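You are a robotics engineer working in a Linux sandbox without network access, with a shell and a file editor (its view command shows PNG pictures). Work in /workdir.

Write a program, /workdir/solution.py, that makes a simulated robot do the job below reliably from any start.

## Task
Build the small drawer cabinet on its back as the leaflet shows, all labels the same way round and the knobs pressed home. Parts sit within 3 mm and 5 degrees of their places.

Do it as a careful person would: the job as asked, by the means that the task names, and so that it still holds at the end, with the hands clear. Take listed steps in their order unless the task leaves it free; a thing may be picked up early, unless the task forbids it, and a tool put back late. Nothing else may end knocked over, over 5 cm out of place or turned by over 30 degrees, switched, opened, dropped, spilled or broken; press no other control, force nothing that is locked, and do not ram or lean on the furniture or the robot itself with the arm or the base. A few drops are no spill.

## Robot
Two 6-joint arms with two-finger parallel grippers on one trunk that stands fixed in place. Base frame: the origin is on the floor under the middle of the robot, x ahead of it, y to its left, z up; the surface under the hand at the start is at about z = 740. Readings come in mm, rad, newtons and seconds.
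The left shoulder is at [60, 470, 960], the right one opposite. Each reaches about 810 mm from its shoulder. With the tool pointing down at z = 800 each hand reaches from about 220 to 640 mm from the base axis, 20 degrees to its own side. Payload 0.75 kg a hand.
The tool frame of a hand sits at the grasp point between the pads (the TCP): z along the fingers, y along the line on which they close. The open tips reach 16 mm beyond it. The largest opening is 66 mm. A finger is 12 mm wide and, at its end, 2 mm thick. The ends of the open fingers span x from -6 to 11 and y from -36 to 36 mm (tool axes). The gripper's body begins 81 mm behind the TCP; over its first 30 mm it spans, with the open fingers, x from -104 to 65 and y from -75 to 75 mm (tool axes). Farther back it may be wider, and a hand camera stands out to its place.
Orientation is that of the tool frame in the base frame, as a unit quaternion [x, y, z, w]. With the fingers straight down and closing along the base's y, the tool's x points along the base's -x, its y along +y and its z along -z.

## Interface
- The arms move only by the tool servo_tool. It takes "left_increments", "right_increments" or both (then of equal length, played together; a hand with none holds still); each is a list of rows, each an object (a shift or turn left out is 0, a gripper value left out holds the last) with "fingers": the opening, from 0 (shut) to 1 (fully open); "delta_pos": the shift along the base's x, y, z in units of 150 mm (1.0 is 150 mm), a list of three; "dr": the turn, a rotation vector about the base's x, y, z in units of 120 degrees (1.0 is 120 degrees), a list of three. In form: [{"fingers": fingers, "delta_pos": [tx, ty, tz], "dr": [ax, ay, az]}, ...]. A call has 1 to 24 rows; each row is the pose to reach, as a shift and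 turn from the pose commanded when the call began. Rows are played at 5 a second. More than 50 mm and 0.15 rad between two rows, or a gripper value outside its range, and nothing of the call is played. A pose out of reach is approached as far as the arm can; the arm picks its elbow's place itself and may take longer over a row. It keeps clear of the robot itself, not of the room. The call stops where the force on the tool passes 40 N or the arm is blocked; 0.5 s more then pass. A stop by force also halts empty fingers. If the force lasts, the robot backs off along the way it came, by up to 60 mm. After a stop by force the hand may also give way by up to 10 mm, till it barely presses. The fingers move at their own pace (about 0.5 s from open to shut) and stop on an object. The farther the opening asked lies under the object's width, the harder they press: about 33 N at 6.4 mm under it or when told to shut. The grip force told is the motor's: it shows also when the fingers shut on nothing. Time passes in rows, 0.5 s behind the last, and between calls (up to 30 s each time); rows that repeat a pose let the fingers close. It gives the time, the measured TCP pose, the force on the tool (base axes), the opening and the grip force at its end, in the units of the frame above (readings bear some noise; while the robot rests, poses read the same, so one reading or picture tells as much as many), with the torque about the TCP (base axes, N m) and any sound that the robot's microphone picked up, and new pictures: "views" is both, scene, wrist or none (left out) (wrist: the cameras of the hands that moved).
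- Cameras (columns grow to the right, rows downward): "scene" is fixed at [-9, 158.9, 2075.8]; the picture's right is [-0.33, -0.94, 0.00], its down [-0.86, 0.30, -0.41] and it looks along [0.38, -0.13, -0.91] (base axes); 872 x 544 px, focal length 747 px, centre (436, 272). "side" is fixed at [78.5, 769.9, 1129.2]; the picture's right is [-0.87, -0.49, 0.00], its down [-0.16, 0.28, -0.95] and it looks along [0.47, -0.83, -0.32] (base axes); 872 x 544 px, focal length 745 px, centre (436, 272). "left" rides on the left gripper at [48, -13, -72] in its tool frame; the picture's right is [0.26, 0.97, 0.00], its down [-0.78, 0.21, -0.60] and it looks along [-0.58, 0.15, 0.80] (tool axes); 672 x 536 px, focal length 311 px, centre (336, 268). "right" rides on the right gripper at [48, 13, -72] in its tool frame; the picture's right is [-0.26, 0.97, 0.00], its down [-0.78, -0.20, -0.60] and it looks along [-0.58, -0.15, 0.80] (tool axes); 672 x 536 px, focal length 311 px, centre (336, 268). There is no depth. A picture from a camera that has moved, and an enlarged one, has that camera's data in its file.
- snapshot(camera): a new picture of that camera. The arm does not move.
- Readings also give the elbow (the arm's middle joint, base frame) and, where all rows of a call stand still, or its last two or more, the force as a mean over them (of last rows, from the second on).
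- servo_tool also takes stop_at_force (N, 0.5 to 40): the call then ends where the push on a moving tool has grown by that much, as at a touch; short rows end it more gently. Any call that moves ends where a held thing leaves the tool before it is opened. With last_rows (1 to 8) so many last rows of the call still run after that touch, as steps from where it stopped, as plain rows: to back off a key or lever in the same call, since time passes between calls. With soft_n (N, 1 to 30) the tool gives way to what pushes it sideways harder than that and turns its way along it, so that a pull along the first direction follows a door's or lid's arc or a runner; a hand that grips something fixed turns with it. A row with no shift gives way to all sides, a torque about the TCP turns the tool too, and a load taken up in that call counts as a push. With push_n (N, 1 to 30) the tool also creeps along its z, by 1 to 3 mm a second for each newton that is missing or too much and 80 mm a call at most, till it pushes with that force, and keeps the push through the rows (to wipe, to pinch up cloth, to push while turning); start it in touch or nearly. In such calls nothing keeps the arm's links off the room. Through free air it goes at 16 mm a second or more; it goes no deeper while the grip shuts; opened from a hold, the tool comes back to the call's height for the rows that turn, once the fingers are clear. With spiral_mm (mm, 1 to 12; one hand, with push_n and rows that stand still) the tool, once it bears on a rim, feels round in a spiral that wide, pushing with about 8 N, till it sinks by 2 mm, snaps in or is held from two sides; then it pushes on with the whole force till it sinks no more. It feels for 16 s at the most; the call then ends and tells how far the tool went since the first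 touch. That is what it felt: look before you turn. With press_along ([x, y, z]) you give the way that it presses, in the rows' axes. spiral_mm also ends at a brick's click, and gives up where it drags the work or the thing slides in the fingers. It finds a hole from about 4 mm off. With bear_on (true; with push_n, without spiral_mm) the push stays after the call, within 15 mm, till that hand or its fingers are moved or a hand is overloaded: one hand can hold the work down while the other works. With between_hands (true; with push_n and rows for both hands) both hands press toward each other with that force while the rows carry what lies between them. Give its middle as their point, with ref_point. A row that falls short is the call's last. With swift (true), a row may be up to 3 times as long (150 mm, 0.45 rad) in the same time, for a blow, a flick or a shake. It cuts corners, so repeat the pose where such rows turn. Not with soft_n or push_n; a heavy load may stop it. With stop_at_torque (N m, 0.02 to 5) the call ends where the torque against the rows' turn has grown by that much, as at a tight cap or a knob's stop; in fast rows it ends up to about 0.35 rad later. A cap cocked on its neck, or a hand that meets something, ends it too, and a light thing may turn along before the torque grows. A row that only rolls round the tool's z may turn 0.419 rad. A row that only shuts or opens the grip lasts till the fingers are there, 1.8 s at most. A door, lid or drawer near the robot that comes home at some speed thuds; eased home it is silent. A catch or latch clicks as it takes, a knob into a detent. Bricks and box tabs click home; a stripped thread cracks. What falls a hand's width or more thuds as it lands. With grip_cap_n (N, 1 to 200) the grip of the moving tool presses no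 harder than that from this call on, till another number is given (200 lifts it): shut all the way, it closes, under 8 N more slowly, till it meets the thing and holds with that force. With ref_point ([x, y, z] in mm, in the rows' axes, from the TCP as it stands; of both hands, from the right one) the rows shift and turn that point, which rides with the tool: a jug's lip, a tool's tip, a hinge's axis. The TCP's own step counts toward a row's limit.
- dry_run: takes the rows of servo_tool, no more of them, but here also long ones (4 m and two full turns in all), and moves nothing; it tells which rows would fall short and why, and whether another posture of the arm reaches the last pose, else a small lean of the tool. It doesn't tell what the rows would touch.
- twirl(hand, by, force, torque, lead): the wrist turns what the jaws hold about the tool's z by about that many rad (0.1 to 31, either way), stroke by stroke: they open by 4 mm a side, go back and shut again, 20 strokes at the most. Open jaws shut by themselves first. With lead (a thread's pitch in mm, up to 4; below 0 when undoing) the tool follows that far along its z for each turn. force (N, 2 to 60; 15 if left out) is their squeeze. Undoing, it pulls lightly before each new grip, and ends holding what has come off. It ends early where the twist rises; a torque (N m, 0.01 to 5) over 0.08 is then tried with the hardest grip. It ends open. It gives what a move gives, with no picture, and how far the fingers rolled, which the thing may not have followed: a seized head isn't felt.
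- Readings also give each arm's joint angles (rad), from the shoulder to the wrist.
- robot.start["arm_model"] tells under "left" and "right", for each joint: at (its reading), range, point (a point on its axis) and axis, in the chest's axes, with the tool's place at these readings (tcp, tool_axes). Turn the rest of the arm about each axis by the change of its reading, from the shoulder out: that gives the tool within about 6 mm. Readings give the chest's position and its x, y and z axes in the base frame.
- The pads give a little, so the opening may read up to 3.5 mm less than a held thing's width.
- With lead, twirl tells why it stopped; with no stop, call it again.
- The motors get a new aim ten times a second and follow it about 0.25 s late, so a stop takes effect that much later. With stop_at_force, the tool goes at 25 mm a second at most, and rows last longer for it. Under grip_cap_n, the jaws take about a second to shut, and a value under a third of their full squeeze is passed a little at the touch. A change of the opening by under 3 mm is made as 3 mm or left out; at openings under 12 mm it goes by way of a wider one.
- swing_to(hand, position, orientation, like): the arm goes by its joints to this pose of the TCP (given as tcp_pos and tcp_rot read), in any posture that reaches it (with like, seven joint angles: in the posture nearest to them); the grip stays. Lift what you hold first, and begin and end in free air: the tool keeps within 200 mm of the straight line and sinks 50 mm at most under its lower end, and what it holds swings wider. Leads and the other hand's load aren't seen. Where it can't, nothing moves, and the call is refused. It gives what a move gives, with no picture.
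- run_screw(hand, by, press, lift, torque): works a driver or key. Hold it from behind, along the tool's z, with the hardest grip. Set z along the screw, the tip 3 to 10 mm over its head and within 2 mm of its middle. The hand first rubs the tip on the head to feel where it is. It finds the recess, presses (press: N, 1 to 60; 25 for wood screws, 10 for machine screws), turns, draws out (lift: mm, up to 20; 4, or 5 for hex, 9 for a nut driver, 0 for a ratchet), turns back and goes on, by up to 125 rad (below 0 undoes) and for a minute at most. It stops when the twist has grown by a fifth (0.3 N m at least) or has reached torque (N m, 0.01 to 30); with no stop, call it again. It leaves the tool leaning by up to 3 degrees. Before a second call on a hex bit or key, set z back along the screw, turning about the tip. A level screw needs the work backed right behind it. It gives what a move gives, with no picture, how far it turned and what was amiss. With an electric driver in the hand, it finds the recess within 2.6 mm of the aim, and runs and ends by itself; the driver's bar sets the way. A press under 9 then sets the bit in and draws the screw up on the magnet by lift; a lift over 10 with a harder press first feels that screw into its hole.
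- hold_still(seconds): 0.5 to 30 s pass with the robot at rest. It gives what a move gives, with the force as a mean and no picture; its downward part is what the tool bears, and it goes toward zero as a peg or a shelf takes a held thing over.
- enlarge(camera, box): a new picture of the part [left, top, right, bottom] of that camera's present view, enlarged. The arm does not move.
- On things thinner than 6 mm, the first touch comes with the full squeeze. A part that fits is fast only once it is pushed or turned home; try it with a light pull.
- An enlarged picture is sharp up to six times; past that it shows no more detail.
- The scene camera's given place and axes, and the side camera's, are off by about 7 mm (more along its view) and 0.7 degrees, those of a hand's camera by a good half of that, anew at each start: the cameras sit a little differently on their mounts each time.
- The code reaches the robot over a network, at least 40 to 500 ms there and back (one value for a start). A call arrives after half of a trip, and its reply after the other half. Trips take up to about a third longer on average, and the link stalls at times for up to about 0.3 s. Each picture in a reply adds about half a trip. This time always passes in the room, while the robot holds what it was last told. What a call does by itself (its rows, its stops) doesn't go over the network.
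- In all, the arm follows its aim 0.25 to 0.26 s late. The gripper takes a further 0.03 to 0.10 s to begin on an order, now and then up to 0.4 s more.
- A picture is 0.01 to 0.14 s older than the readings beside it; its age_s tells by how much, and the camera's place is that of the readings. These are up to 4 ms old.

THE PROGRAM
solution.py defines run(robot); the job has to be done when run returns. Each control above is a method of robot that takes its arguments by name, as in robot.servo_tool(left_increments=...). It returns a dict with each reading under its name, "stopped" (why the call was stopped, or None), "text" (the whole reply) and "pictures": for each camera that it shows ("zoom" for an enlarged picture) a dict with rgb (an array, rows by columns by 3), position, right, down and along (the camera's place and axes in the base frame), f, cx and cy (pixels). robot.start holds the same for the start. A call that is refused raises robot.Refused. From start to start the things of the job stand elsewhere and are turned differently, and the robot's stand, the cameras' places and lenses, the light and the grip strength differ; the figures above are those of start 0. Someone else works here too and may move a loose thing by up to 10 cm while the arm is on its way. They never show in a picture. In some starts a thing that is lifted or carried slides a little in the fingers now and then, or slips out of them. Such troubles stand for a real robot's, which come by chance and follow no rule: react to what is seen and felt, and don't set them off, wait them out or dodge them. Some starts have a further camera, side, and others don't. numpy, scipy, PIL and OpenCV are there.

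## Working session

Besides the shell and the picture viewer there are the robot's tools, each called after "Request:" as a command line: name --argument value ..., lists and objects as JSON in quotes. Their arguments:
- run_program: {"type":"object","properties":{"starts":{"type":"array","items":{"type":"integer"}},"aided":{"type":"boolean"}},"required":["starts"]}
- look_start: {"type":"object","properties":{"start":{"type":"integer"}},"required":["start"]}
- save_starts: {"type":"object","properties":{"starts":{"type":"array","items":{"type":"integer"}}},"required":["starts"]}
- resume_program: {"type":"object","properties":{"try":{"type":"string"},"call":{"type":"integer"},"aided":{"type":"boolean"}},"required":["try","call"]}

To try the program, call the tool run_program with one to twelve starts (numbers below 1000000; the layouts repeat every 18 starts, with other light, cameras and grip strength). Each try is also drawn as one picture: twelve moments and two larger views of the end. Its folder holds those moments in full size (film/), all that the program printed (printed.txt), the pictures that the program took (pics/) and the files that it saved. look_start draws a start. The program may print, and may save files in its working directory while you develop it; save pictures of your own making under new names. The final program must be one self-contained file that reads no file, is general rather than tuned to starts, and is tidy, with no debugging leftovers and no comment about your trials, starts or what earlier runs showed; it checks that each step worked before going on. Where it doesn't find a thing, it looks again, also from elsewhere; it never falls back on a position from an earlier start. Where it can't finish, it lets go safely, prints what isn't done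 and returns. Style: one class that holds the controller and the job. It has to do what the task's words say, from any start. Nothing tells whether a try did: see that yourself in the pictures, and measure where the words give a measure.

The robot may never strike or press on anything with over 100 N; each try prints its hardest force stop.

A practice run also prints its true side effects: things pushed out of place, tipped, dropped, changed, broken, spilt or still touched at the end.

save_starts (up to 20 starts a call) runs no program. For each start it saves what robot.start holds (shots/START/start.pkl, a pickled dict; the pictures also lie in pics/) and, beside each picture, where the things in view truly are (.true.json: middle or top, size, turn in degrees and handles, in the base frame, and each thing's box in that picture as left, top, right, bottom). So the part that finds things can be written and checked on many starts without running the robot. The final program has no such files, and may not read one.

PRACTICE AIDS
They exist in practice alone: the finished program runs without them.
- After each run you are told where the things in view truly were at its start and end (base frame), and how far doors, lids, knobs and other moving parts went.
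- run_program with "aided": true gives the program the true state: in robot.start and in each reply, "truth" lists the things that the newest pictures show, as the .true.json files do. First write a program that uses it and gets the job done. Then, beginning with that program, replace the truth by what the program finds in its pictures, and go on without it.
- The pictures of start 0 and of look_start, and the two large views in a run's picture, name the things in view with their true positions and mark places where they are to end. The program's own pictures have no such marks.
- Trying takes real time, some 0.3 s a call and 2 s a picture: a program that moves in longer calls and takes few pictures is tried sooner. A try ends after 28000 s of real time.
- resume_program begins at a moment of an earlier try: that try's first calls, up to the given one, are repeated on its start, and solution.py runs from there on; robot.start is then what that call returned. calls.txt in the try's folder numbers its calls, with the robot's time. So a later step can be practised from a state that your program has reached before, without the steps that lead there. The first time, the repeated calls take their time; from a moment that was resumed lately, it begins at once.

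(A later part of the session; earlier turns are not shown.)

Request:
resume_program --try "runs/021_start3" --call 124

```text
start 3: the program ran to its end; ended at 578 s after 134 calls; force stops 0; side effects: none; picture: runs/031_start3/film.png
truly, at the start (base frame, mm): grooved back board middle [396.0, 12.0, 746.0], turned -86.0 degrees; housed side panel middle [429.0, 348.0, 796.0], turned 3.0 degrees; housed side panel middle [437.0, 205.0, 796.0], turned 3.0 degrees; slotted panel middle [435.0, 241.0, 792.0], turned 3.0 degrees; short upright middle [431.0, 312.0, 792.0], turned 3.0 degrees; plain panel middle [427.0, 384.0, 792.0], turned 3.0 degrees; plain panel middle [433.0, 276.0, 792.0], turned 3.0 degrees; plain panel middle [439.0, 169.0, 792.0], turned 3.0 degrees; red drawer box middle [496.0, -295.0, 796.0], turned 0.0 degrees; yellow drawer box middle [356.0, -193.0, 796.0], turned -100.0 degrees; green drawer box middle [374.0, -295.0, 796.0], turned 0.0 degrees; blue drawer box middle [513.0, -227.0, 796.0], turned 179.0 degrees; wide drawer box middle [439.0, -411.0, 796.0], turned 137.0 degrees; wooden knob middle [282.0, -195.0, 758.0], turned 90.0 degrees; wooden knob middle [282.0, -245.0, 758.0], turned 90.0 degrees; wooden knob middle [282.0, -295.0, 758.0], turned 90.0 degrees
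truly, at the end (base frame, mm): grooved back board middle [347.0, 6.0, 746.0], turned -101.0 degrees; housed side panel middle [365.0, 100.0, 792.0], turned 169.0 degrees; housed side panel middle [330.0, -88.0, 792.0], turned -11.0 degrees; slotted panel middle [435.0, 241.0, 792.0], turned 3.0 degrees; short upright middle [431.0, 312.0, 792.0], turned 3.0 degrees; plain panel middle [427.0, 384.0, 792.0], turned 3.0 degrees; plain panel middle [433.0, 277.0, 792.0], turned 3.0 degrees; plain panel middle [439.0, 169.0, 792.0], turned 3.0 degrees; red drawer box middle [496.0, -295.0, 796.0], turned 0.0 degrees; yellow drawer box middle [356.0, -193.0, 796.0], turned -100.0 degrees; green drawer box middle [374.0, -295.0, 796.0], turned 0.0 degrees; blue drawer box middle [513.0, -227.0, 796.0], turned 179.0 degrees; wide drawer box middle [439.0, -411.0, 796.0], turned 137.0 degrees; wooden knob middle [282.0, -195.0, 758.0], turned 90.0 degrees; wooden knob middle [282.0, -245.0, 758.0], turned 90.0 degrees; wooden knob middle [282.0, -295.0, 758.0], turned 90.0 degrees
[ 1.17  0.56  1.03 -0.04  1.6  -0.58]
old rms [0.76 0.67 1.77] t 323.7
[[ 0.3  0.9  0.4 -0.1 -1.   0.3 -0.   0.9  0.5  0.6 -0.9  0.1 -0.8 -0.2 -1.5  0.1  0.8  0.1  0.7  1.2  1.5 -0.9]
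 [-0.   1.9  1.  -0.7 -1.  -1.2  1.6  1.1  1.4  1.2 -0.8 -1.5 -1.3  4.1 -4.9 -1.2  0.8  1.4 -0.8 -1.  -0.7 -2. ]]
slow rms [0.7  0.64 1.25] t 375.4
[[ 0.2  0.3  0.1 -1.  -0.4 -0.5 -0.1  1.2  0.4  1.3  0.1  0.5  0.   0.9  0.2 -1.5 -0.5 -0.4 -0.1 -1.1 -1.  -0.4]
 [-1.6 -0.   0.9 -2.7 -1.1 -1.2  0.2  0.4  0.8  1.9 -1.   1.5 -0.7  1.1 -1.1 -2.2 -2.1 -0.3  1.   0.2 -0.  -0.3]]
slow+F rms [0.67 0.98 1.66] t 426.8
[[ 0.1 -0.7 -1.1  0.3  1.1  0.7 -0.1  1.   0.1  0.4 -1.3  0.  -0.2  0.4 -0.1 -0.4 -0.8  0.   1.   0.5  1.  -0.3]
 [-0.5  1.5 -3.3  0.3  2.6  1.4  0.3  1.5  0.9  1.1  0.8 -2.1  2.  -0.5  0.1  0.8 -0.9  1.6  2.1  2.6  2.2  2. ]]
[ 0.89  0.78  0.65  0.2   1.51 -0.85]
old rms [1.03 0.94 2.22] t 472.3
[[ 0.8  1.4  0.9 -0.2 -1.1  0.  -0.3  0.7 -0.3 -1.6 -2.  -1.1  0.9 -0.4 -1.6 -1.1 -0.4 -0.7  0.  -0.2 -1.  -1.9]
 [ 3.1 -2.3 -0.9  0.3 -1.8  2.3 -0.6 -1.3 -1.2 -1.7 -3.3  0.1 -0.2 -0.6 -2.  -2.5  2.  -1.5 -2.7 -3.4 -3.6 -4.2]]
slow rms [0.87 0.82 3.23] t 524.0
[[-0.  -0.6 -1.2  0.7  1.   0.   1.   1.1  2.2  1.2  0.   0.5  0.5  0.8  0.  -1.1 -0.7 -1.1  0.7  0.3  0.2 -0.4]
 [-1.6 -1.4 -3.2  1.5  0.5 -5.8  5.4  5.3  5.2  4.9  3.8  4.6  2.   2.9 -3.  -2.5 -1.9  0.7  1.3  0.6  0.8  0.1]]
slow+F rms [0.78 0.64 1.76] t 577.9
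[[-0.4 -0.3 -0.1  0.6  0.5  0.7  0.8  0.5 -0.8 -1.1 -1.  -0.8  0.3 -0.1  1.1 -1.8  0.2 -0.4  1.1 -0.4 -0.2 -1.2]
 [ 1.   0.6  1.5  0.8 -2.3 -0.8 -0.3 -0.1 -1.9 -0.9 -1.3 -0.6 -0.8  0.3  3.6 -1.2  3.  -1.4 -2.3 -2.5 -2.1 -3.1]]
```

```bash
cd /workdir; cat runs/031_start3/printed.txt
```

```text
[ 1.17  0.56  1.03 -0.04  1.6  -0.58]
old rms [0.76 0.67 1.77] t 323.7
[[ 0.3  0.9  0.4 -0.1 -1.   0.3 -0.   0.9  0.5  0.6 -0.9  0.1 -0.8 -0.2 -1.5  0.1  0.8  0.1  0.7  1.2  1.5 -0.9]
 [-0.   1.9  1.  -0.7 -1.  -1.2  1.6  1.1  1.4  1.2 -0.8 -1.5 -1.3  4.1 -4.9 -1.2  0.8  1.4 -0.8 -1.  -0.7 -2. ]]
slow rms [0.7  0.64 1.25] t 375.4
[[ 0.2  0.3  0.1 -1.  -0.4 -0.5 -0.1  1.2  0.4  1.3  0.1  0.5  0.   0.9  0.2 -1.5 -0.5 -0.4 -0.1 -1.1 -1.  -0.4]
 [-1.6 -0.   0.9 -2.7 -1.1 -1.2  0.2  0.4  0.8  1.9 -1.   1.5 -0.7  1.1 -1.1 -2.2 -2.1 -0.3  1.   0.2 -0.  -0.3]]
slow+F rms [0.67 0.98 1.66] t 426.8
[[ 0.1 -0.7 -1.1  0.3  1.1  0.7 -0.1  1.   0.1  0.4 -1.3  0.  -0.2  0.4 -0.1 -0.4 -0.8  0.   1.   0.5  1.  -0.3]
 [-0.5  1.5 -3.3  0.3  2.6  1.4  0.3  1.5  0.9  1.1  0.8 -2.1  2.  -0.5  0.1  0.8 -0.9  1.6  2.1  2.6  2.2  2. ]]
[ 0.89  0.78  0.65  0.2   1.51 -0.85]
old rms [1.03 0.94 2.22] t 472.3
[[ 0.8  1.4  0.9 -0.2 -1.1  0.  -0.3  0.7 -0.3 -1.6 -2.  -1.1  0.9 -0.4 -1.6 -1.1 -0.4 -0.7  0.  -0.2 -1.  -1.9]
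 [ 3.1 -2.3 -0.9  0.3 -1.8  2.3 -0.6 -1.3 -1.2 -1.7 -3.3  0.1 -0.2 -0.6 -2.  -2.5  2.  -1.5 -2.7 -3.4 -3.6 -4.2]]
slow rms [0.87 0.82 3.23] t 524.0
[[-0.  -0.6 -1.2  0.7  1.   0.   1.   1.1  2.2  1.2  0.   0.5  0.5  0.8  0.  -1.1 -0.7 -1.1  0.7  0.3  0.2 -0.4]
 [-1.6 -1.4 -3.2  1.5  0.5 -5.8  5.4  5.3  5.2  4.9  3.8  4.6  2.   2.9 -3.  -2.5 -1.9  0.7  1.3  0.6  0.8  0.1]]
slow+F rms [0.78 0.64 1.76] t 577.9
[[-0.4 -0.3 -0.1  0.6  0.5  0.7  0.8  0.5 -0.8 -1.1 -1.  -0.8  0.3 -0.1  1.1 -1.8  0.2 -0.4  1.1 -0.4 -0.2 -1.2]
 [ 1.   0.6  1.5  0.8 -2.3 -0.8 -0.3 -0.1 -1.9 -0.9 -1.3 -0.6 -0.8  0.3  3.6 -1.2  3.  -1.4 -2.3 -2.5 -2.1 -3.1]]
```

```bash
cd /workdir && ls && wc -l p/*.py devkit.py x/*.py && cat mk.sh
```

```text
__pycache__
an1.py
an10.py
an11.py
an12.py
an13.py
an14.py
an15.py
an1b.py
an2.py
an3.py
an4.py
an5.py
an6.py
an7.py
an8.py
an9.py
dev0.py
devkit.py
kin0.py
lib.py
lib0.py
mk.sh
mont.py
p
pics
rows.pkl
runs
shots
solution.py
start0
t
tr.py
v
vis0.py
vis1.py
x
  129 p/a_geom.py
  136 p/b_kit.py
  287 p/c_arm.py
  205 p/d_see.py
  161 p/e_find.py
   96 p/f_hand.py
    3 p/z_run.py
   77 devkit.py
   11 x/cal.py
   12 x/e1.py
   28 x/e2.py
   31 x/e3.py
   27 x/e4.py
   29 x/e5.py
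   53 x/e6.py
   27 x/e7.py
   15 x/e8.py
   62 x/e9.py
   16 x/fr.py
   13 x/survey.py
 1418 total
#!/bin/bash
# mk.sh [experiment file] [resume checkpoint]: builds lib.py (offline) and solution.py
cd /workdir
cat p/[a-y]_*.py devkit.py > lib.py
if [ -z "$1" ]; then cat p/[a-z]_*.py > solution.py; else cat lib.py "$1" > solution.py; fi
if [ -n "$2" ]; then echo "RESUME = '/workdir/$2'" >> solution.py; python -c "
from lib import *
print('resume at call', Dev.restore('$2')._n)"; fi
python -m py_compile solution.py
```

```bash
cd /workdir && cat p/a_geom.py p/b_kit.py
```

```text
"""Builds the small drawer cabinet on its back with two arms and their hand cameras.

Lengths are in mm. A pose is a 4 x 4 matrix, and a box is the matrix that maps the cube
[-1, 1]^3 onto it. Most helpers take whole stacks of them.
"""
from types import SimpleNamespace as Record

import cv2
import numpy as np
from scipy.optimize import least_squares, linear_sum_assignment
from scipy.spatial.transform import Rotation

X, Y, Z = np.eye(3)
CUBE = np.array([(x, y, z) for x in (-1, 1) for y in (-1, 1) for z in (-1, 1)], float)


# ---------------------------------------------------------------------------- geometry

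def pose(axes=np.eye(3), place=np.zeros(3)):
    T = np.zeros(np.broadcast_shapes(np.shape(axes)[:-2], np.shape(place)[:-1]) + (4, 4))
    T[..., :3, :3], T[..., :3, 3], T[..., 3, 3] = axes, place, 1
    return T


def spin(vector):
    vector = np.asarray(vector, float)
    return Rotation.from_rotvec(vector.reshape(-1, 3)).as_matrix().reshape(vector.shape + (3,))


def unspin(axes):
    return Rotation.from_matrix(axes.reshape(-1, 3, 3)).as_rotvec().reshape(axes.shape[:-1])


def shift(x=0, y=0, z=0):
    return pose(place=np.stack(np.broadcast_arrays(x, y, z), -1))


def turn(axis, degrees):
    return pose(spin(np.radians(degrees)[..., None] * axis))


def flat(x, y, z, degrees):
    return shift(x, y, z) @ turn(Z, degrees)


def twist(six):
    return pose(spin(six[..., 3:]), six[..., :3])


def untwist(T):
    return np.concatenate([T[..., :3, 3], unspin(T[..., :3, :3])], -1)


def inv(T):
    back = np.swapaxes(T[..., :3, :3], -1, -2)
    return pose(back, -(back @ T[..., :3, 3:])[..., 0])


def apply(T, points):
    return np.atleast_2d(points) @ np.swapaxes(T[..., :3, :3], -1, -2) + T[..., None, :3, 3]


def at(T):
    return T[..., :3, 3]


def heading(vector):
    return np.degrees(np.arctan2(vector[..., 1], vector[..., 0]))


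def wrap(degrees, period=360):
    return (degrees + period / 2) % period - period / 2


def norm(vector):
    return np.linalg.norm(vector, axis=-1)


def grid(*ranges):
    return [a.ravel() for a in np.meshgrid(*ranges, indexing="ij")]


def between(A, B, share):
    """The poses at these shares of the straight way from A to B."""
    share = np.asarray(share, float)[..., None]
    return pose(A[:3, :3] @ spin(share * unspin(A[:3, :3].T @ B[:3, :3])), at(A) + share * (at(B) - at(A)))


def boxes(*spans):
    """Boxes from rows of x0, x1, y0, y1, z0, z1."""
    spans = np.reshape(spans, (-1, 3, 2)).astype(float)
    return pose(np.eye(3) * np.ptp(spans, axis=2)[:, None] / 2, spans.mean(2))


def grown(some, margin):
    some = some.copy()
    some[..., :3, :3] *= 1 + margin / np.linalg.norm(some[..., :3, :3], axis=-2, keepdims=True)
    return some


def gap(movers, others, far=40.0):
    """For each stack of boxes in movers, its least distance from the others (separating axes)."""
    out = np.full(len(movers), far)
    a, b = np.linalg.norm(movers[..., :3, :3], axis=-2), np.linalg.norm(others[:, :3, :3], axis=-2)
    axes = others[:, :3, :3] / b[:, None]
    offsets = np.einsum("pnmi,mij->pnmj", at(movers)[:, :, None] - at(others), axes, optimize=True)
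    p, n, m = np.nonzero(norm(np.maximum(abs(offsets) - b, 0)) - norm(a)[..., None] < far)
    a, b, t = a[p, n], b[m], offsets[p, n, m]
    R = np.swapaxes(axes[m], 1, 2) @ (movers[p, n, :3, :3] / a[:, None])
    S, i, j = abs(R), [1, 2, 0], [2, 0, 1]
    faces = abs(t) - b - (S * a[:, None]).sum(2)
    own_faces = abs((R * t[..., None]).sum(1)) - a - (S * b[..., None]).sum(1)
    crossed = (abs(t[:, j, None] * R[:, i] - t[:, i, None] * R[:, j]) - 0.05
               - b[:, i, None] * S[:, j] - b[:, j, None] * S[:, i]
               - a[:, None, i] * S[..., j] - a[:, None, j] * S[..., i]) / np.sqrt(np.maximum(1 - R * R, 1e-6))
    np.minimum.at(out, p, np.hstack([faces, own_faces, crossed.reshape(-1, 9)]).max(1))
    return out


def hidden(eye, points, screens):
    """Which points lie in or behind any of the boxes, seen from the eye."""
    back = np.linalg.inv(screens)
    origin = apply(back, eye[None]).astype(np.float32)
    rays = ((points - eye) @ np.swapaxes(back[:, :3, :3], 1, 2) + 1e-9).astype(np.float32)
    middle, half = -origin / rays, 1 / abs(rays)
    enter, leave = (middle - half).max(2), (middle + half).min(2)
    return ((enter < leave) & (enter > 0) & (enter < 1)).any(0)


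# ---------------------------------------------------------------------------- the kit
# A part's frame has its origin in the middle of its underside and x along its length.

TABLE = 740.0
BOARD_TOP, GROOVE_FLOOR, CARCASS_TOP = 12.0, 4.0, 100.0
GROOVE_X, HOUSINGS = 95.5, (-81.0, -27.0, 27.0, 81.0)
RACK_FLOOR, RACK_SLOTS = 8.0, 36.0 * np.arange(-3, 4)
TRAY_TOP = 12.0
NO_SIDE = np.zeros(3)


def outline(x0, x1, y0, y1, z, bright=1):
    """The edges of a level rectangle, each with the side on which the picture is brighter."""
    return [((x0, y0, z), (x1, y0, z), bright * Y), ((x0, y1, z), (x1, y1, z), -bright * Y),
            ((x0, y0, z), (x0, y1, z), bright * X), ((x1, y0, z), (x1, y1, z), -bright * X)]


def posts(xs, ys, z0, z1):
    return [((x, y, z0), (x, y, z1), NO_SIDE) for x in xs for y in ys]


def make_shape(kind, size, edges, solid=None, marks=(), step=3.0):
    """A part's hull, the boxes that hide things, points along its edges, and telling bright-dark pairs."""
    hull = boxes((-size[0] / 2, size[0] / 2, -size[1] / 2, size[1] / 2, 0, size[2]))
    rows = []
    for a, b, bright in edges:
        a, b = np.array(a, float), np.array(b, float)
        count = max(1, int(norm(b - a) / step))
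        rows += [(a + (b - a) * (k + 0.5) / count, (b - a) / norm(b - a), bright) for k in range(count)]
    points, along, bright = np.swapaxes(rows, 0, 1)
    return Record(kind=kind, size=np.array(size, float), hull=hull, points=points, along=along, bright=bright,
                  solid=grown(hull if solid is None else boxes(*solid), -0.12),
                  marks=np.array(marks or [(NO_SIDE, NO_SIDE)], float))


def board_shape():
    edges = outline(-111, 111, -99, 99, BOARD_TOP)
    for x in (-GROOVE_X, GROOVE_X):
        edges += outline(x - 4.8, x + 4.8, -89.3, 89.3, BOARD_TOP, -1)
    return make_shape("board", (222, 198, BOARD_TOP), edges, step=4.0)


def side_shape():
    """The housings face +y."""
    ends = [-89] + [x + d for x in HOUSINGS for d in (-3.3, 3.3)] + [89]
    front, _, *short = outline(-89, 89, -4.5, 4.5, 96)
    edges = [front] + short + posts((-89, 89), (-4.5, 4.5), 0, 96) + outline(-89, 89, -4.5, 4.5, 0, 0)[:2]
    solid = [(-89, 89, -4.5, 1.5, 0, 96)]
    for x0, x1 in zip(ends[::2], ends[1::2]):
        solid.append((x0, x1, -4.5, 4.5, 0, 96))
        edges.append(((x0, 4.5, 96), (x1, 4.5, 96), -Y))
    for x in HOUSINGS:
        back, _, *cheeks = outline(x - 3.3, x + 3.3, 1.5, 4.5, 96, -1)
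        edges += [back] + cheeks + posts((x - 3.3, x + 3.3), (4.5,), 0, 96)
    marks = [((x + s * 5.6, 3, 96), (x + s, 3, 96)) for x in HOUSINGS for s in (-1, 1)]
    return make_shape("side", (178, 9, 96), edges, solid, marks)


def panel_shape(kind, length, slot=None, marks=()):
    a = length / 2
    edges = posts((-a, a), (-3, 3), 0, 88) + outline(-a, a, -3, 3, 0, 0)[:2]
    if slot is None:
        return make_shape(kind, (length, 6, 88), edges + outline(-a, a, -3, 3, 88))
    edges += posts((-3.3, 3.3), (-3, 3), *slot) + outline(-3.3, 3.3, -3, 3, 44, 0)[:2]
    for x0, x1 in [(-a, -3.3), (3.3, a)] if slot[1] == 88 else [(-a, a)]:
        edges += outline(x0, x1, -3, 3, 88)
    solid = [(-a, -3.3, -3, 3, 0, 88), (3.3, a, -3, 3, 0, 88), (-a, a, -3, 3, 44 - slot[0], 88 - slot[0])]
    return make_shape(kind, (length, 6, 88), edges, solid, marks)


BOARD, SIDE = board_shape(), side_shape()
PLAIN = panel_shape("plain panel", 187)
SLOTTED = panel_shape("slotted panel", 187, (44, 88),
                      [((s * 7, y, 88), (s * 1.5, y, 88)) for s in (-1, 1) for y in (-1, 1)])
UPRIGHT = panel_shape("upright", 101, (0, 44),
                      [((s * 45, 0, 88), (s * x, 0, 88)) for s in (-1, 1) for x in (56, 65, 75, 85)])
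RACK = make_shape("rack", (200, 250, 30), outline(-100, 100, -125, 125, RACK_FLOOR, 0),
                  [(-100, 100, -125, 125, 0, RACK_FLOOR), (-45, 45, -125, 125, 0, 30)])


# ---------------------------------------------------------------------------- the robot

JOINTS = [0, 1, 3, 4, 5, 6]
# What each joint lags by (rad): a fixed part, and a part for each mm that the wrist is held out.
SAG = np.array([(0, 3.1, -8, 0, -1, 0), (0, -0.0475, 0, 0, 0, 0)]) * 1e-3
FRICTION = np.array([(2.2, 0, 5.8, 2, 2.4, 2), (0, 0.029, 0, 0, 0, 0)]) * 1e-3
OFFSET_SPREAD = (0.015, 0.012, 0.012, 0.04, 0.025, 0.045)  # how far the joints may be off their readings, rad
TIP, FULL_OPENING = 16.0, 66.0
PALM = boxes((-19, 21, -76, 76, -96, -70), (-36, 34, -76, 76, -99, -93), (-39, 26, -23, 23, -132, -86),
             (-114, -39, -23, 23, -139, -92), (20, 68, -28, 28, -95, -68), (-36, 36, -36, 36, -215, -130))
# A finger in slices: x0, x1, how far its inner and outer faces stand from the opening, z0, z1.
FINGER = np.array([(-5, 10, 0, 4.5, 10, 16), (-7, 12, 0.5, 7.5, 4, 10), (-10, 14, 1, 11, -4, 4),
                   (-13, 18, 2, 16, -14, -4), (-19, 23, 3, 21, -28, -14), (-26, 31, 4, 27, -70, -28)])
ROBOT_BODY = boxes((-200, 180, -640, 640, 700, 835), (-60, 150, 380, 560, 835, 910),
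                   (-60, 150, -560, -380, 835, 910), (-200, 60, -120, 120, 835, 1700))
WALL = boxes((-400, 1000, -800, -605, 700, 1700))  # the table's right end stands at a wall


def fingertip_shape():
    """The outline of the fully open fingertips, as a hand's camera sees it."""
    edges = []
    for mirror in (1, 1, 1), (1, -1, 1):
        a, b, c, d, e = np.array([(11.5, 42.85, 0), (8.26, 36, 16.1), (8.26, 32.8, 16.1), (-1.2, 32.8, 16.1),
                                  (-7.16, 34.45, 0)]) * mirror
        edges += [(a, b, X), (c, d, -Y * mirror), (d, e, -Y * mirror)]
    return make_shape("fingertips", (1, 1, 1), edges, step=1.0)


FINGERTIPS = fingertip_shape()
PINCH, APPROACH = 12.0, 55.0  # how far beyond the TCP the fingers pinch; how far back a grip begins


def pinches(xs, leans, height, width, opening, near=30, tolerance=1.5):
    """Tool poses that close across a part's y from above and lean along its length."""
    x, lean, half_turn = grid(xs, leans, (0, 180))
    poses = shift(x, 0, height) @ turn(Y, lean) @ turn(Z, half_turn) @ turn(X, 180) @ shift(-3.5, 0, -PINCH)
    return Record(poses=poses, width=width, opening=opening, near=near, tolerance=tolerance,
                  cost=(x / 70) ** 2 + (lean / 55) ** 2)


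# Rounds of an edge fit: search width (px), number of guesses, their spread, shrinking tolerances (px).
FINE = [(4, 1, 0.0, (2, 1.5, 1.5)), (4, 1, 0.0, (1.5, 1.5))]
NEAR = [(12, 40, 0.7, (5, 4, 3, 2, 2))] + FINE
WIDE = [(40, 150, 1.0, (12, 8, 6, 4, 3, 3)), (10, 30, 0.2, (4, 3, 2, 2))] + FINE


def freedom(mm, rad, up=None, tilt=None):
    """How far a pose may be off: three shifts and three turns in its own axes."""
    tilt = rad if tilt is None else tilt
    return np.array([mm, mm, mm if up is None else up, tilt, tilt, rad], float)


class Setback(Exception):
    """A step did not work out."""
```

```bash
cd /workdir && cat p/c_arm.py
```

```text
class CabinetBuilder:
    """The controller of both arms, and the job."""
    lim = None

    def __init__(self, robot):
        self.robot = robot
        self.random = np.random.default_rng(0)
        self.left, self.right = self.arms = [self.make_arm(name) for name in ("left", "right")]
        self.things = []
        self.room = np.concatenate([ROBOT_BODY, WALL, boxes((180, 1000, -900, 900, 700, TABLE))])
        self.unexplored = boxes((180, 1000, -900, 900, TABLE, TABLE + 125), (580, 1000, -900, 900, TABLE, 1100))
        self.board = None
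        self.sightings, self.album = [], []
        self.read(robot.start)
        for arm in self.arms:
            picture = robot.start["pictures"][arm.name]
            arm.aim, arm.sent = arm.q, self.order(arm, arm.q)
            arm.mount = arm.told_mount = inv(arm.tool.local) @ self.camera_pose(picture)
            arm.lens, arm.frame = self.lens(picture), np.array(picture["rgb"].shape[1::-1])

    # ------------------------------------------------------------------------ frames

    @staticmethod
    def node(local, parent=None, **more):
        return Record(local=local, parent=parent, **more)

    def world(self, node, view=None):
        """The node's pose in the base frame: now, or with the hands where they were in a view."""
        if node.parent is not None:
            return self.world(node.parent, view) @ node.local
        hand = next((arm.name for arm in self.arms if arm.tool is node), None)
        return view.hands[hand] if view and hand else node.local

    def attach(self, node, parent):
        T = self.world(node)
        node.local, node.parent = T if parent is None else inv(self.world(parent)) @ T, parent

    def rides_on(self, node, carrier):
        return node is not None and (node is carrier or self.rides_on(node.parent, carrier))

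    def add_thing(self, name, shape, T):
        self.things.append(self.node(T, name=name, shape=shape, placed=False))
        return self.things[-1]

    # ------------------------------------------------------------------------ kinematics
    # Joint angles q are the true ones: the motors' readings plus the calibrated offsets.

    def make_arm(self, name):
        model, chest = self.robot.start["arm_model"][name], np.array(self.robot.start["chest position"])
        angles, axes, points, limits = (np.array(model[k], float)[JOINTS] for k in ("at", "axis", "point", "range"))
        arm = Record(name=name, axes=axes / norm(axes)[:, None], points=points + chest, limits=limits,
                     offsets=np.zeros(6), base=np.eye(4), tool=self.node(np.eye(4)), held=None,
                     sag=np.zeros(6), slack=np.zeros(6), in_step=False, fingers=FULL_OPENING, tips_sighting=None)
        links = self.links(arm, -angles)
        # With all angles at zero the arm stands straight up, every axis along one of the base's.
        arm.zero = links[5] @ pose(np.transpose(model["tool_axes"]), model["tcp"] + chest)
        arm.axes = np.round([L[:3, :3] @ a for L, a in zip(links, arm.axes)])
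        arm.points = np.array([apply(L, p)[0] for L, p in zip(links, arm.points)])
        arm.points[:, 1], arm.points[3:, 0] = arm.points[0, 1], arm.points[2, 0]
        arm.zero = pose(np.round(arm.zero[:3, :3]), (*arm.points[5, :2], arm.zero[2, 3]))
        arm.shoulder = arm.points[1]
        arm.limbs = pose(place=arm.shoulder) @ boxes((-35, 45, -45, 45, 80, 320), (25, 95, -40, 40, 270, 610))
        return arm

    @staticmethod
    def links(arm, q):
        T, links = np.eye(4), []
        for k in range(6):
            axes = spin(q[..., k, None] * arm.axes[k])
            T = T @ pose(axes, arm.points[k] - axes @ arm.points[k])
            links.append(T)
        return links

    def forward(self, arm, q):
        return self.links(arm, q)[5] @ arm.zero

    def inverse(self, arm, T):
        """The angles for a pose, elbow up and wrist bent down."""
        motion = T @ inv(arm.zero)
        upper, fore = arm.points[2] - arm.shoulder, arm.points[4] - arm.points[2]
        wrist = apply(motion, arm.points[4])[..., 0, :] - arm.shoulder
        a, b, lean = norm(upper), norm(fore), np.arctan2(upper[0], upper[2])
        bend = np.arccos(np.clip((norm(wrist) ** 2 - a * a - b * b) / (2 * a * b), -1, 1))
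        q = np.zeros(T.shape[:-2] + (6,))
        q[..., 0] = arm.axes[0, 2] * np.arctan2(wrist[..., 1], wrist[..., 0])
        q[..., 1] = (np.arctan2(norm(wrist[..., :2]), wrist[..., 2]) - lean
                     - np.arctan2(b * np.sin(bend), a + b * np.cos(bend)))
        q[..., 2] = bend + lean - np.arctan2(fore[0], fore[2])
        basis = np.column_stack([arm.axes[3], arm.axes[4], np.cross(arm.axes[3], arm.axes[4])])
        M = basis.T @ (inv(self.links(arm, q)[2]) @ motion)[..., :3, :3] @ basis
        q[..., 3] = np.arctan2(M[..., 1, 0], -M[..., 2, 0])
        q[..., 4] = np.arctan2(np.hypot(M[..., 1, 0], M[..., 2, 0]), M[..., 0, 0])
        q[..., 5] = np.arctan2(M[..., 0, 1], M[..., 0, 2]) * np.sign(arm.axes[3] @ arm.axes[5])
        return q

    def angles(self, arm, T):
        return self.inverse(arm, inv(arm.base) @ T)

    def tool_at(self, arm, q):
        return arm.base @ self.forward(arm, q)

    @staticmethod
    def ease(arm, q):
        """Above 0 where the arm can take up these angles; 1 where it has plenty of room."""
        q = q - arm.offsets
        low, high = arm.limits[:, 0] + 0.07, arm.limits[:, 1] - 0.07
        low[[0, 2, 3, 4]], high[[0, 2, 3]] = (-1.0, 0.52, -2.0, 0.2), (1.9, 2.6, 2.0)
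        return np.minimum((np.minimum(q - low, high - q) / (0.3, 0.3, 0.5, 0.3, 0.3, 0.3)).min(-1), 1)

    def other(self, arm):
        return self.left if arm is self.right else self.right

    # ------------------------------------------------------------------------ keeping clear

    @staticmethod
    def hand_boxes(opening):
        finger = FINGER + np.array([0, 0, 1, 1, 0, 0]) * opening / 2
        return np.concatenate([boxes(*finger, *finger * (1, 1, -1, -1, 1, 1)), PALM])

    def arm_boxes(self, arm, q, opening=None, load=None):
        links = self.links(arm, q)
        hand = self.hand_boxes(arm.opening if opening is None else opening)
        hand = hand if load is None else np.concatenate([hand, load])
        limbs = np.stack([links[1] @ arm.limbs[0], links[3] @ arm.limbs[1]], -3)
        return arm.base @ np.concatenate([(links[5] @ arm.zero)[..., None, :, :] @ hand, limbs], -3)

    def obstacles(self, arm=None, skip=()):
        some = [self.room, self.unexplored]
        some += [self.world(t) @ t.shape.hull for t in self.things
                 if not any(t is s for s in skip) and not (arm and t is arm.held)]
        if arm:
            some.append(self.arm_boxes(self.other(arm), self.other(arm).q))
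        return np.concatenate(some)

    def clearance(self, arm, qs):
        load = arm.held.local @ arm.held.shape.hull if arm.held else None
        return gap(self.arm_boxes(arm, qs, load=load), self.obstacles(arm))

    # ------------------------------------------------------------------------ moving

    def read(self, reply):
        for arm in self.arms:
            told = pose(Rotation.from_quat(reply[arm.name + "_tcp_rot"]).as_matrix(), reply[arm.name + "_tcp_pos"])
            arm.q = self.inverse(arm, told) + arm.offsets
            arm.tool.local = self.tool_at(arm, arm.q)
            arm.opening = reply[arm.name + "_opening"]
        return reply

    def order(self, arm, q):
        """What to tell the motors so that they come to these angles, against sag and friction."""
        wrist = apply(self.links(arm, q)[2], arm.points[4])[0] - arm.shoulder
        load = np.array([1, norm(wrist[:2])])
        return q - arm.offsets + arm.sag + load @ SAG + load @ FRICTION * arm.slack

    def resync(self, arm):
        """Rows count from the commanded pose, which a stop changes; a swing sets it anew."""
        sent = self.order(arm, arm.q)
        T = self.forward(arm, sent)
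        try:
            self.read(self.robot.swing_to(hand=arm.name, position=at(T).tolist(),
                                          orientation=Rotation.from_matrix(T[:3, :3]).as_quat().tolist(),
                                          like=np.insert(sent, 2, 0).tolist()))
        except self.robot.Refused:
            return
        arm.sent, arm.aim, arm.in_step = sent, arm.q, True

    def play(self, arm, path, fingers=None, limit=45.0, **options):
        """Runs through these joint angles, leading each joint by its sag and friction, in rows of limited length."""
        rows = [arm.sent]
        for q in path:
            arm.slack = np.clip(arm.slack + (q - arm.aim) / 0.001, -1, 1)
            arm.aim = q
            sent = self.order(arm, q)
            step = untwist(inv(self.forward(arm, rows[-1])) @ self.forward(arm, sent))
            count = int(max(norm(step[:3]) / limit, norm(step[3:]) / 0.135)) + 1
            rows += list(np.linspace(rows[-1], sent, count + 1)[1:])
        rows = rows[1:]
        if fingers is not None:
            arm.fingers = float(np.clip(fingers, 0, FULL_OPENING))
        for chunk in np.array_split(np.array(rows), -(-len(rows) // 24)):
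            origin, poses = self.forward(arm, arm.sent), self.forward(arm, chunk)
            shifts, turns = (at(poses) - at(origin)) / 150, unspin(poses[:, :3, :3] @ origin[:3, :3].T) / np.radians(120)
            increments = [dict(delta_pos=s.tolist(), dr=t.tolist(), fingers=arm.fingers / FULL_OPENING)
                          for s, t in zip(shifts, turns)]
            reply = self.read(self.robot.servo_tool(**{arm.name + "_increments": increments}, **options))
            arm.sent = chunk[-1]
            if reply["stopped"]:
                arm.sent, arm.aim, arm.slack, arm.in_step = arm.q - arm.offsets, arm.q, np.zeros(6), False
                raise Setback(f"the {arm.name} arm was stopped: {reply['stopped']}")
        return reply

    def learn_sag(self, arm):
        """In free air, what the joints lag by beyond the model is further sag."""
        arm.sag = np.clip(arm.sag + 0.6 * (arm.sent - self.order(arm, arm.q)), -0.02, 0.02)
        arm.aim = arm.q

    def joint_steps(self, arm, corners, stride=32.0):
        path = []
        for a, b in zip(corners, corners[1:]):
            poses = self.forward(arm, np.linspace(a, b, 13))
            steps = untwist(inv(poses[:-1]) @ poses[1:])
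            count = int(12 * max(norm(steps[:, :3]).max() / stride, norm(steps[:, 3:]).max() * 280 / stride)) + 1
            path += list(np.linspace(a, b, count + 1)[1:])

    def raised(self, arm, q, height):
        T = self.tool_at(arm, q)
        inward = (arm.shoulder - at(T)) * (1, 1, 0)
        options = self.angles(arm, pose(place=height * (Z + np.outer((0.2, 0.6, 1.2), inward / norm(inward)))) @ T)
        return next((o for o in options if self.ease(arm, o) > 0), q)

    def route(self, arm, goal):
        """A clear way through joint space, or None."""
        ends = self.clearance(arm, np.array([arm.q, goal]))
        for attempt in range(40):
            height = (0, 25, 60, 110, 170)[attempt % 5]
            corners = [arm.q, self.raised(arm, arm.q, height), self.raised(arm, goal, height), goal]
            if attempt >= 5:
                via = (corners[1] + corners[2]) / 2 + self.random.normal(size=6) * (0.3, 0.25, 0.3, 0.2, 0.2, 0.5)
                if self.ease(arm, via) <= 0:
                    continue
                corners.insert(2, via)
            corners = corners if height else corners[:1] + corners[2:-2] + corners[-1:]
            dense = self.joint_steps(arm, corners, 12.0)
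            rows = np.arange(len(dense))
            need = np.minimum(np.minimum(ends[0] - 1 + rows, ends[1] - 1 + rows[::-1]), 18)
            if (self.clearance(arm, dense) >= need).all():
                return self.joint_steps(arm, corners)
        return None

    def travel(self, arm, goal, path=None):
        """Goes to these joint angles through free air."""
        if not arm.in_step:
            self.resync(arm)
        path = self.route(arm, goal) if path is None else path
        if path is None and not self.other(arm).held and self.park(self.other(arm)):
            path = self.route(arm, goal)
        if path is None:
            raise Setback(f"no clear way for the {arm.name} arm")
        path = list(path)
        if arm.held and len(path) > 2:
            path = [(2 * arm.q + path[0]) / 3] + path[:-1] + [(path[-2] + 2 * goal) / 3, goal]
        self.play(arm, path + [goal] * 2)
        self.learn_sag(arm)

    def rest_angles(self, arm):
        return self.angles(arm, flat(300, arm.shoulder[1] * 0.85, 1010, 0) @ turn(Y, 180))

    def park(self, arm):
        """Takes the arm to its own side, high above the table. Tells whether it had to move."""
        if not arm.in_step:
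            self.resync(arm)
        goal = self.rest_angles(arm)
        path = self.route(arm, goal) if abs(goal - arm.q).max() > 0.1 else None
        if path is not None:
            self.play(arm, path)
        return path is not None

    def glide(self, arm, *corners, stride=8.0, free=True, **options):
        """Moves the tool along straight lines through these poses. In touch with something, give free=False."""
        poses = [self.tool_at(arm, arm.aim)]
        for T in corners:
            step = untwist(inv(poses[-1]) @ T)
            count = int(max(norm(step[:3]), 120 * norm(step[3:])) / stride) + 1
            poses += list(between(poses[-1], T, np.arange(1, count + 1) / count))
        path = self.angles(arm, np.array(poses[1:] + poses[-1:]))
        if self.ease(arm, path).min() < -0.15:
            raise Setback(f"out of the {arm.name} arm's reach")
        reply = self.play(arm, path, limit=self.lim or 1.3 * max(stride, 2), **options)
        if free:
            self.learn_sag(arm)
        return reply

    def settle(self, arm, T, points=np.zeros((1, 3)), tolerance=0.8, height=1.5):
        """In free air, corrects the tool's pose until these points of its frame are where T puts them."""
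        for k in range(6):
            error = apply(arm.tool.local, points) - apply(T, points)
            if norm(error[:, :2]).max() < tolerance + 0.1 * k and abs(error[:, 2]).max() < height:
                return
            if k > 1 and norm(error).max() > 4:
                arm.sag = np.zeros(6)
                raise Setback(f"something is in the {arm.name} hand's way")
            self.glide(arm, T)

    def set_fingers(self, arm, opening, **options):
        return self.play(arm, [arm.aim] * 3, fingers=opening, **options)
```

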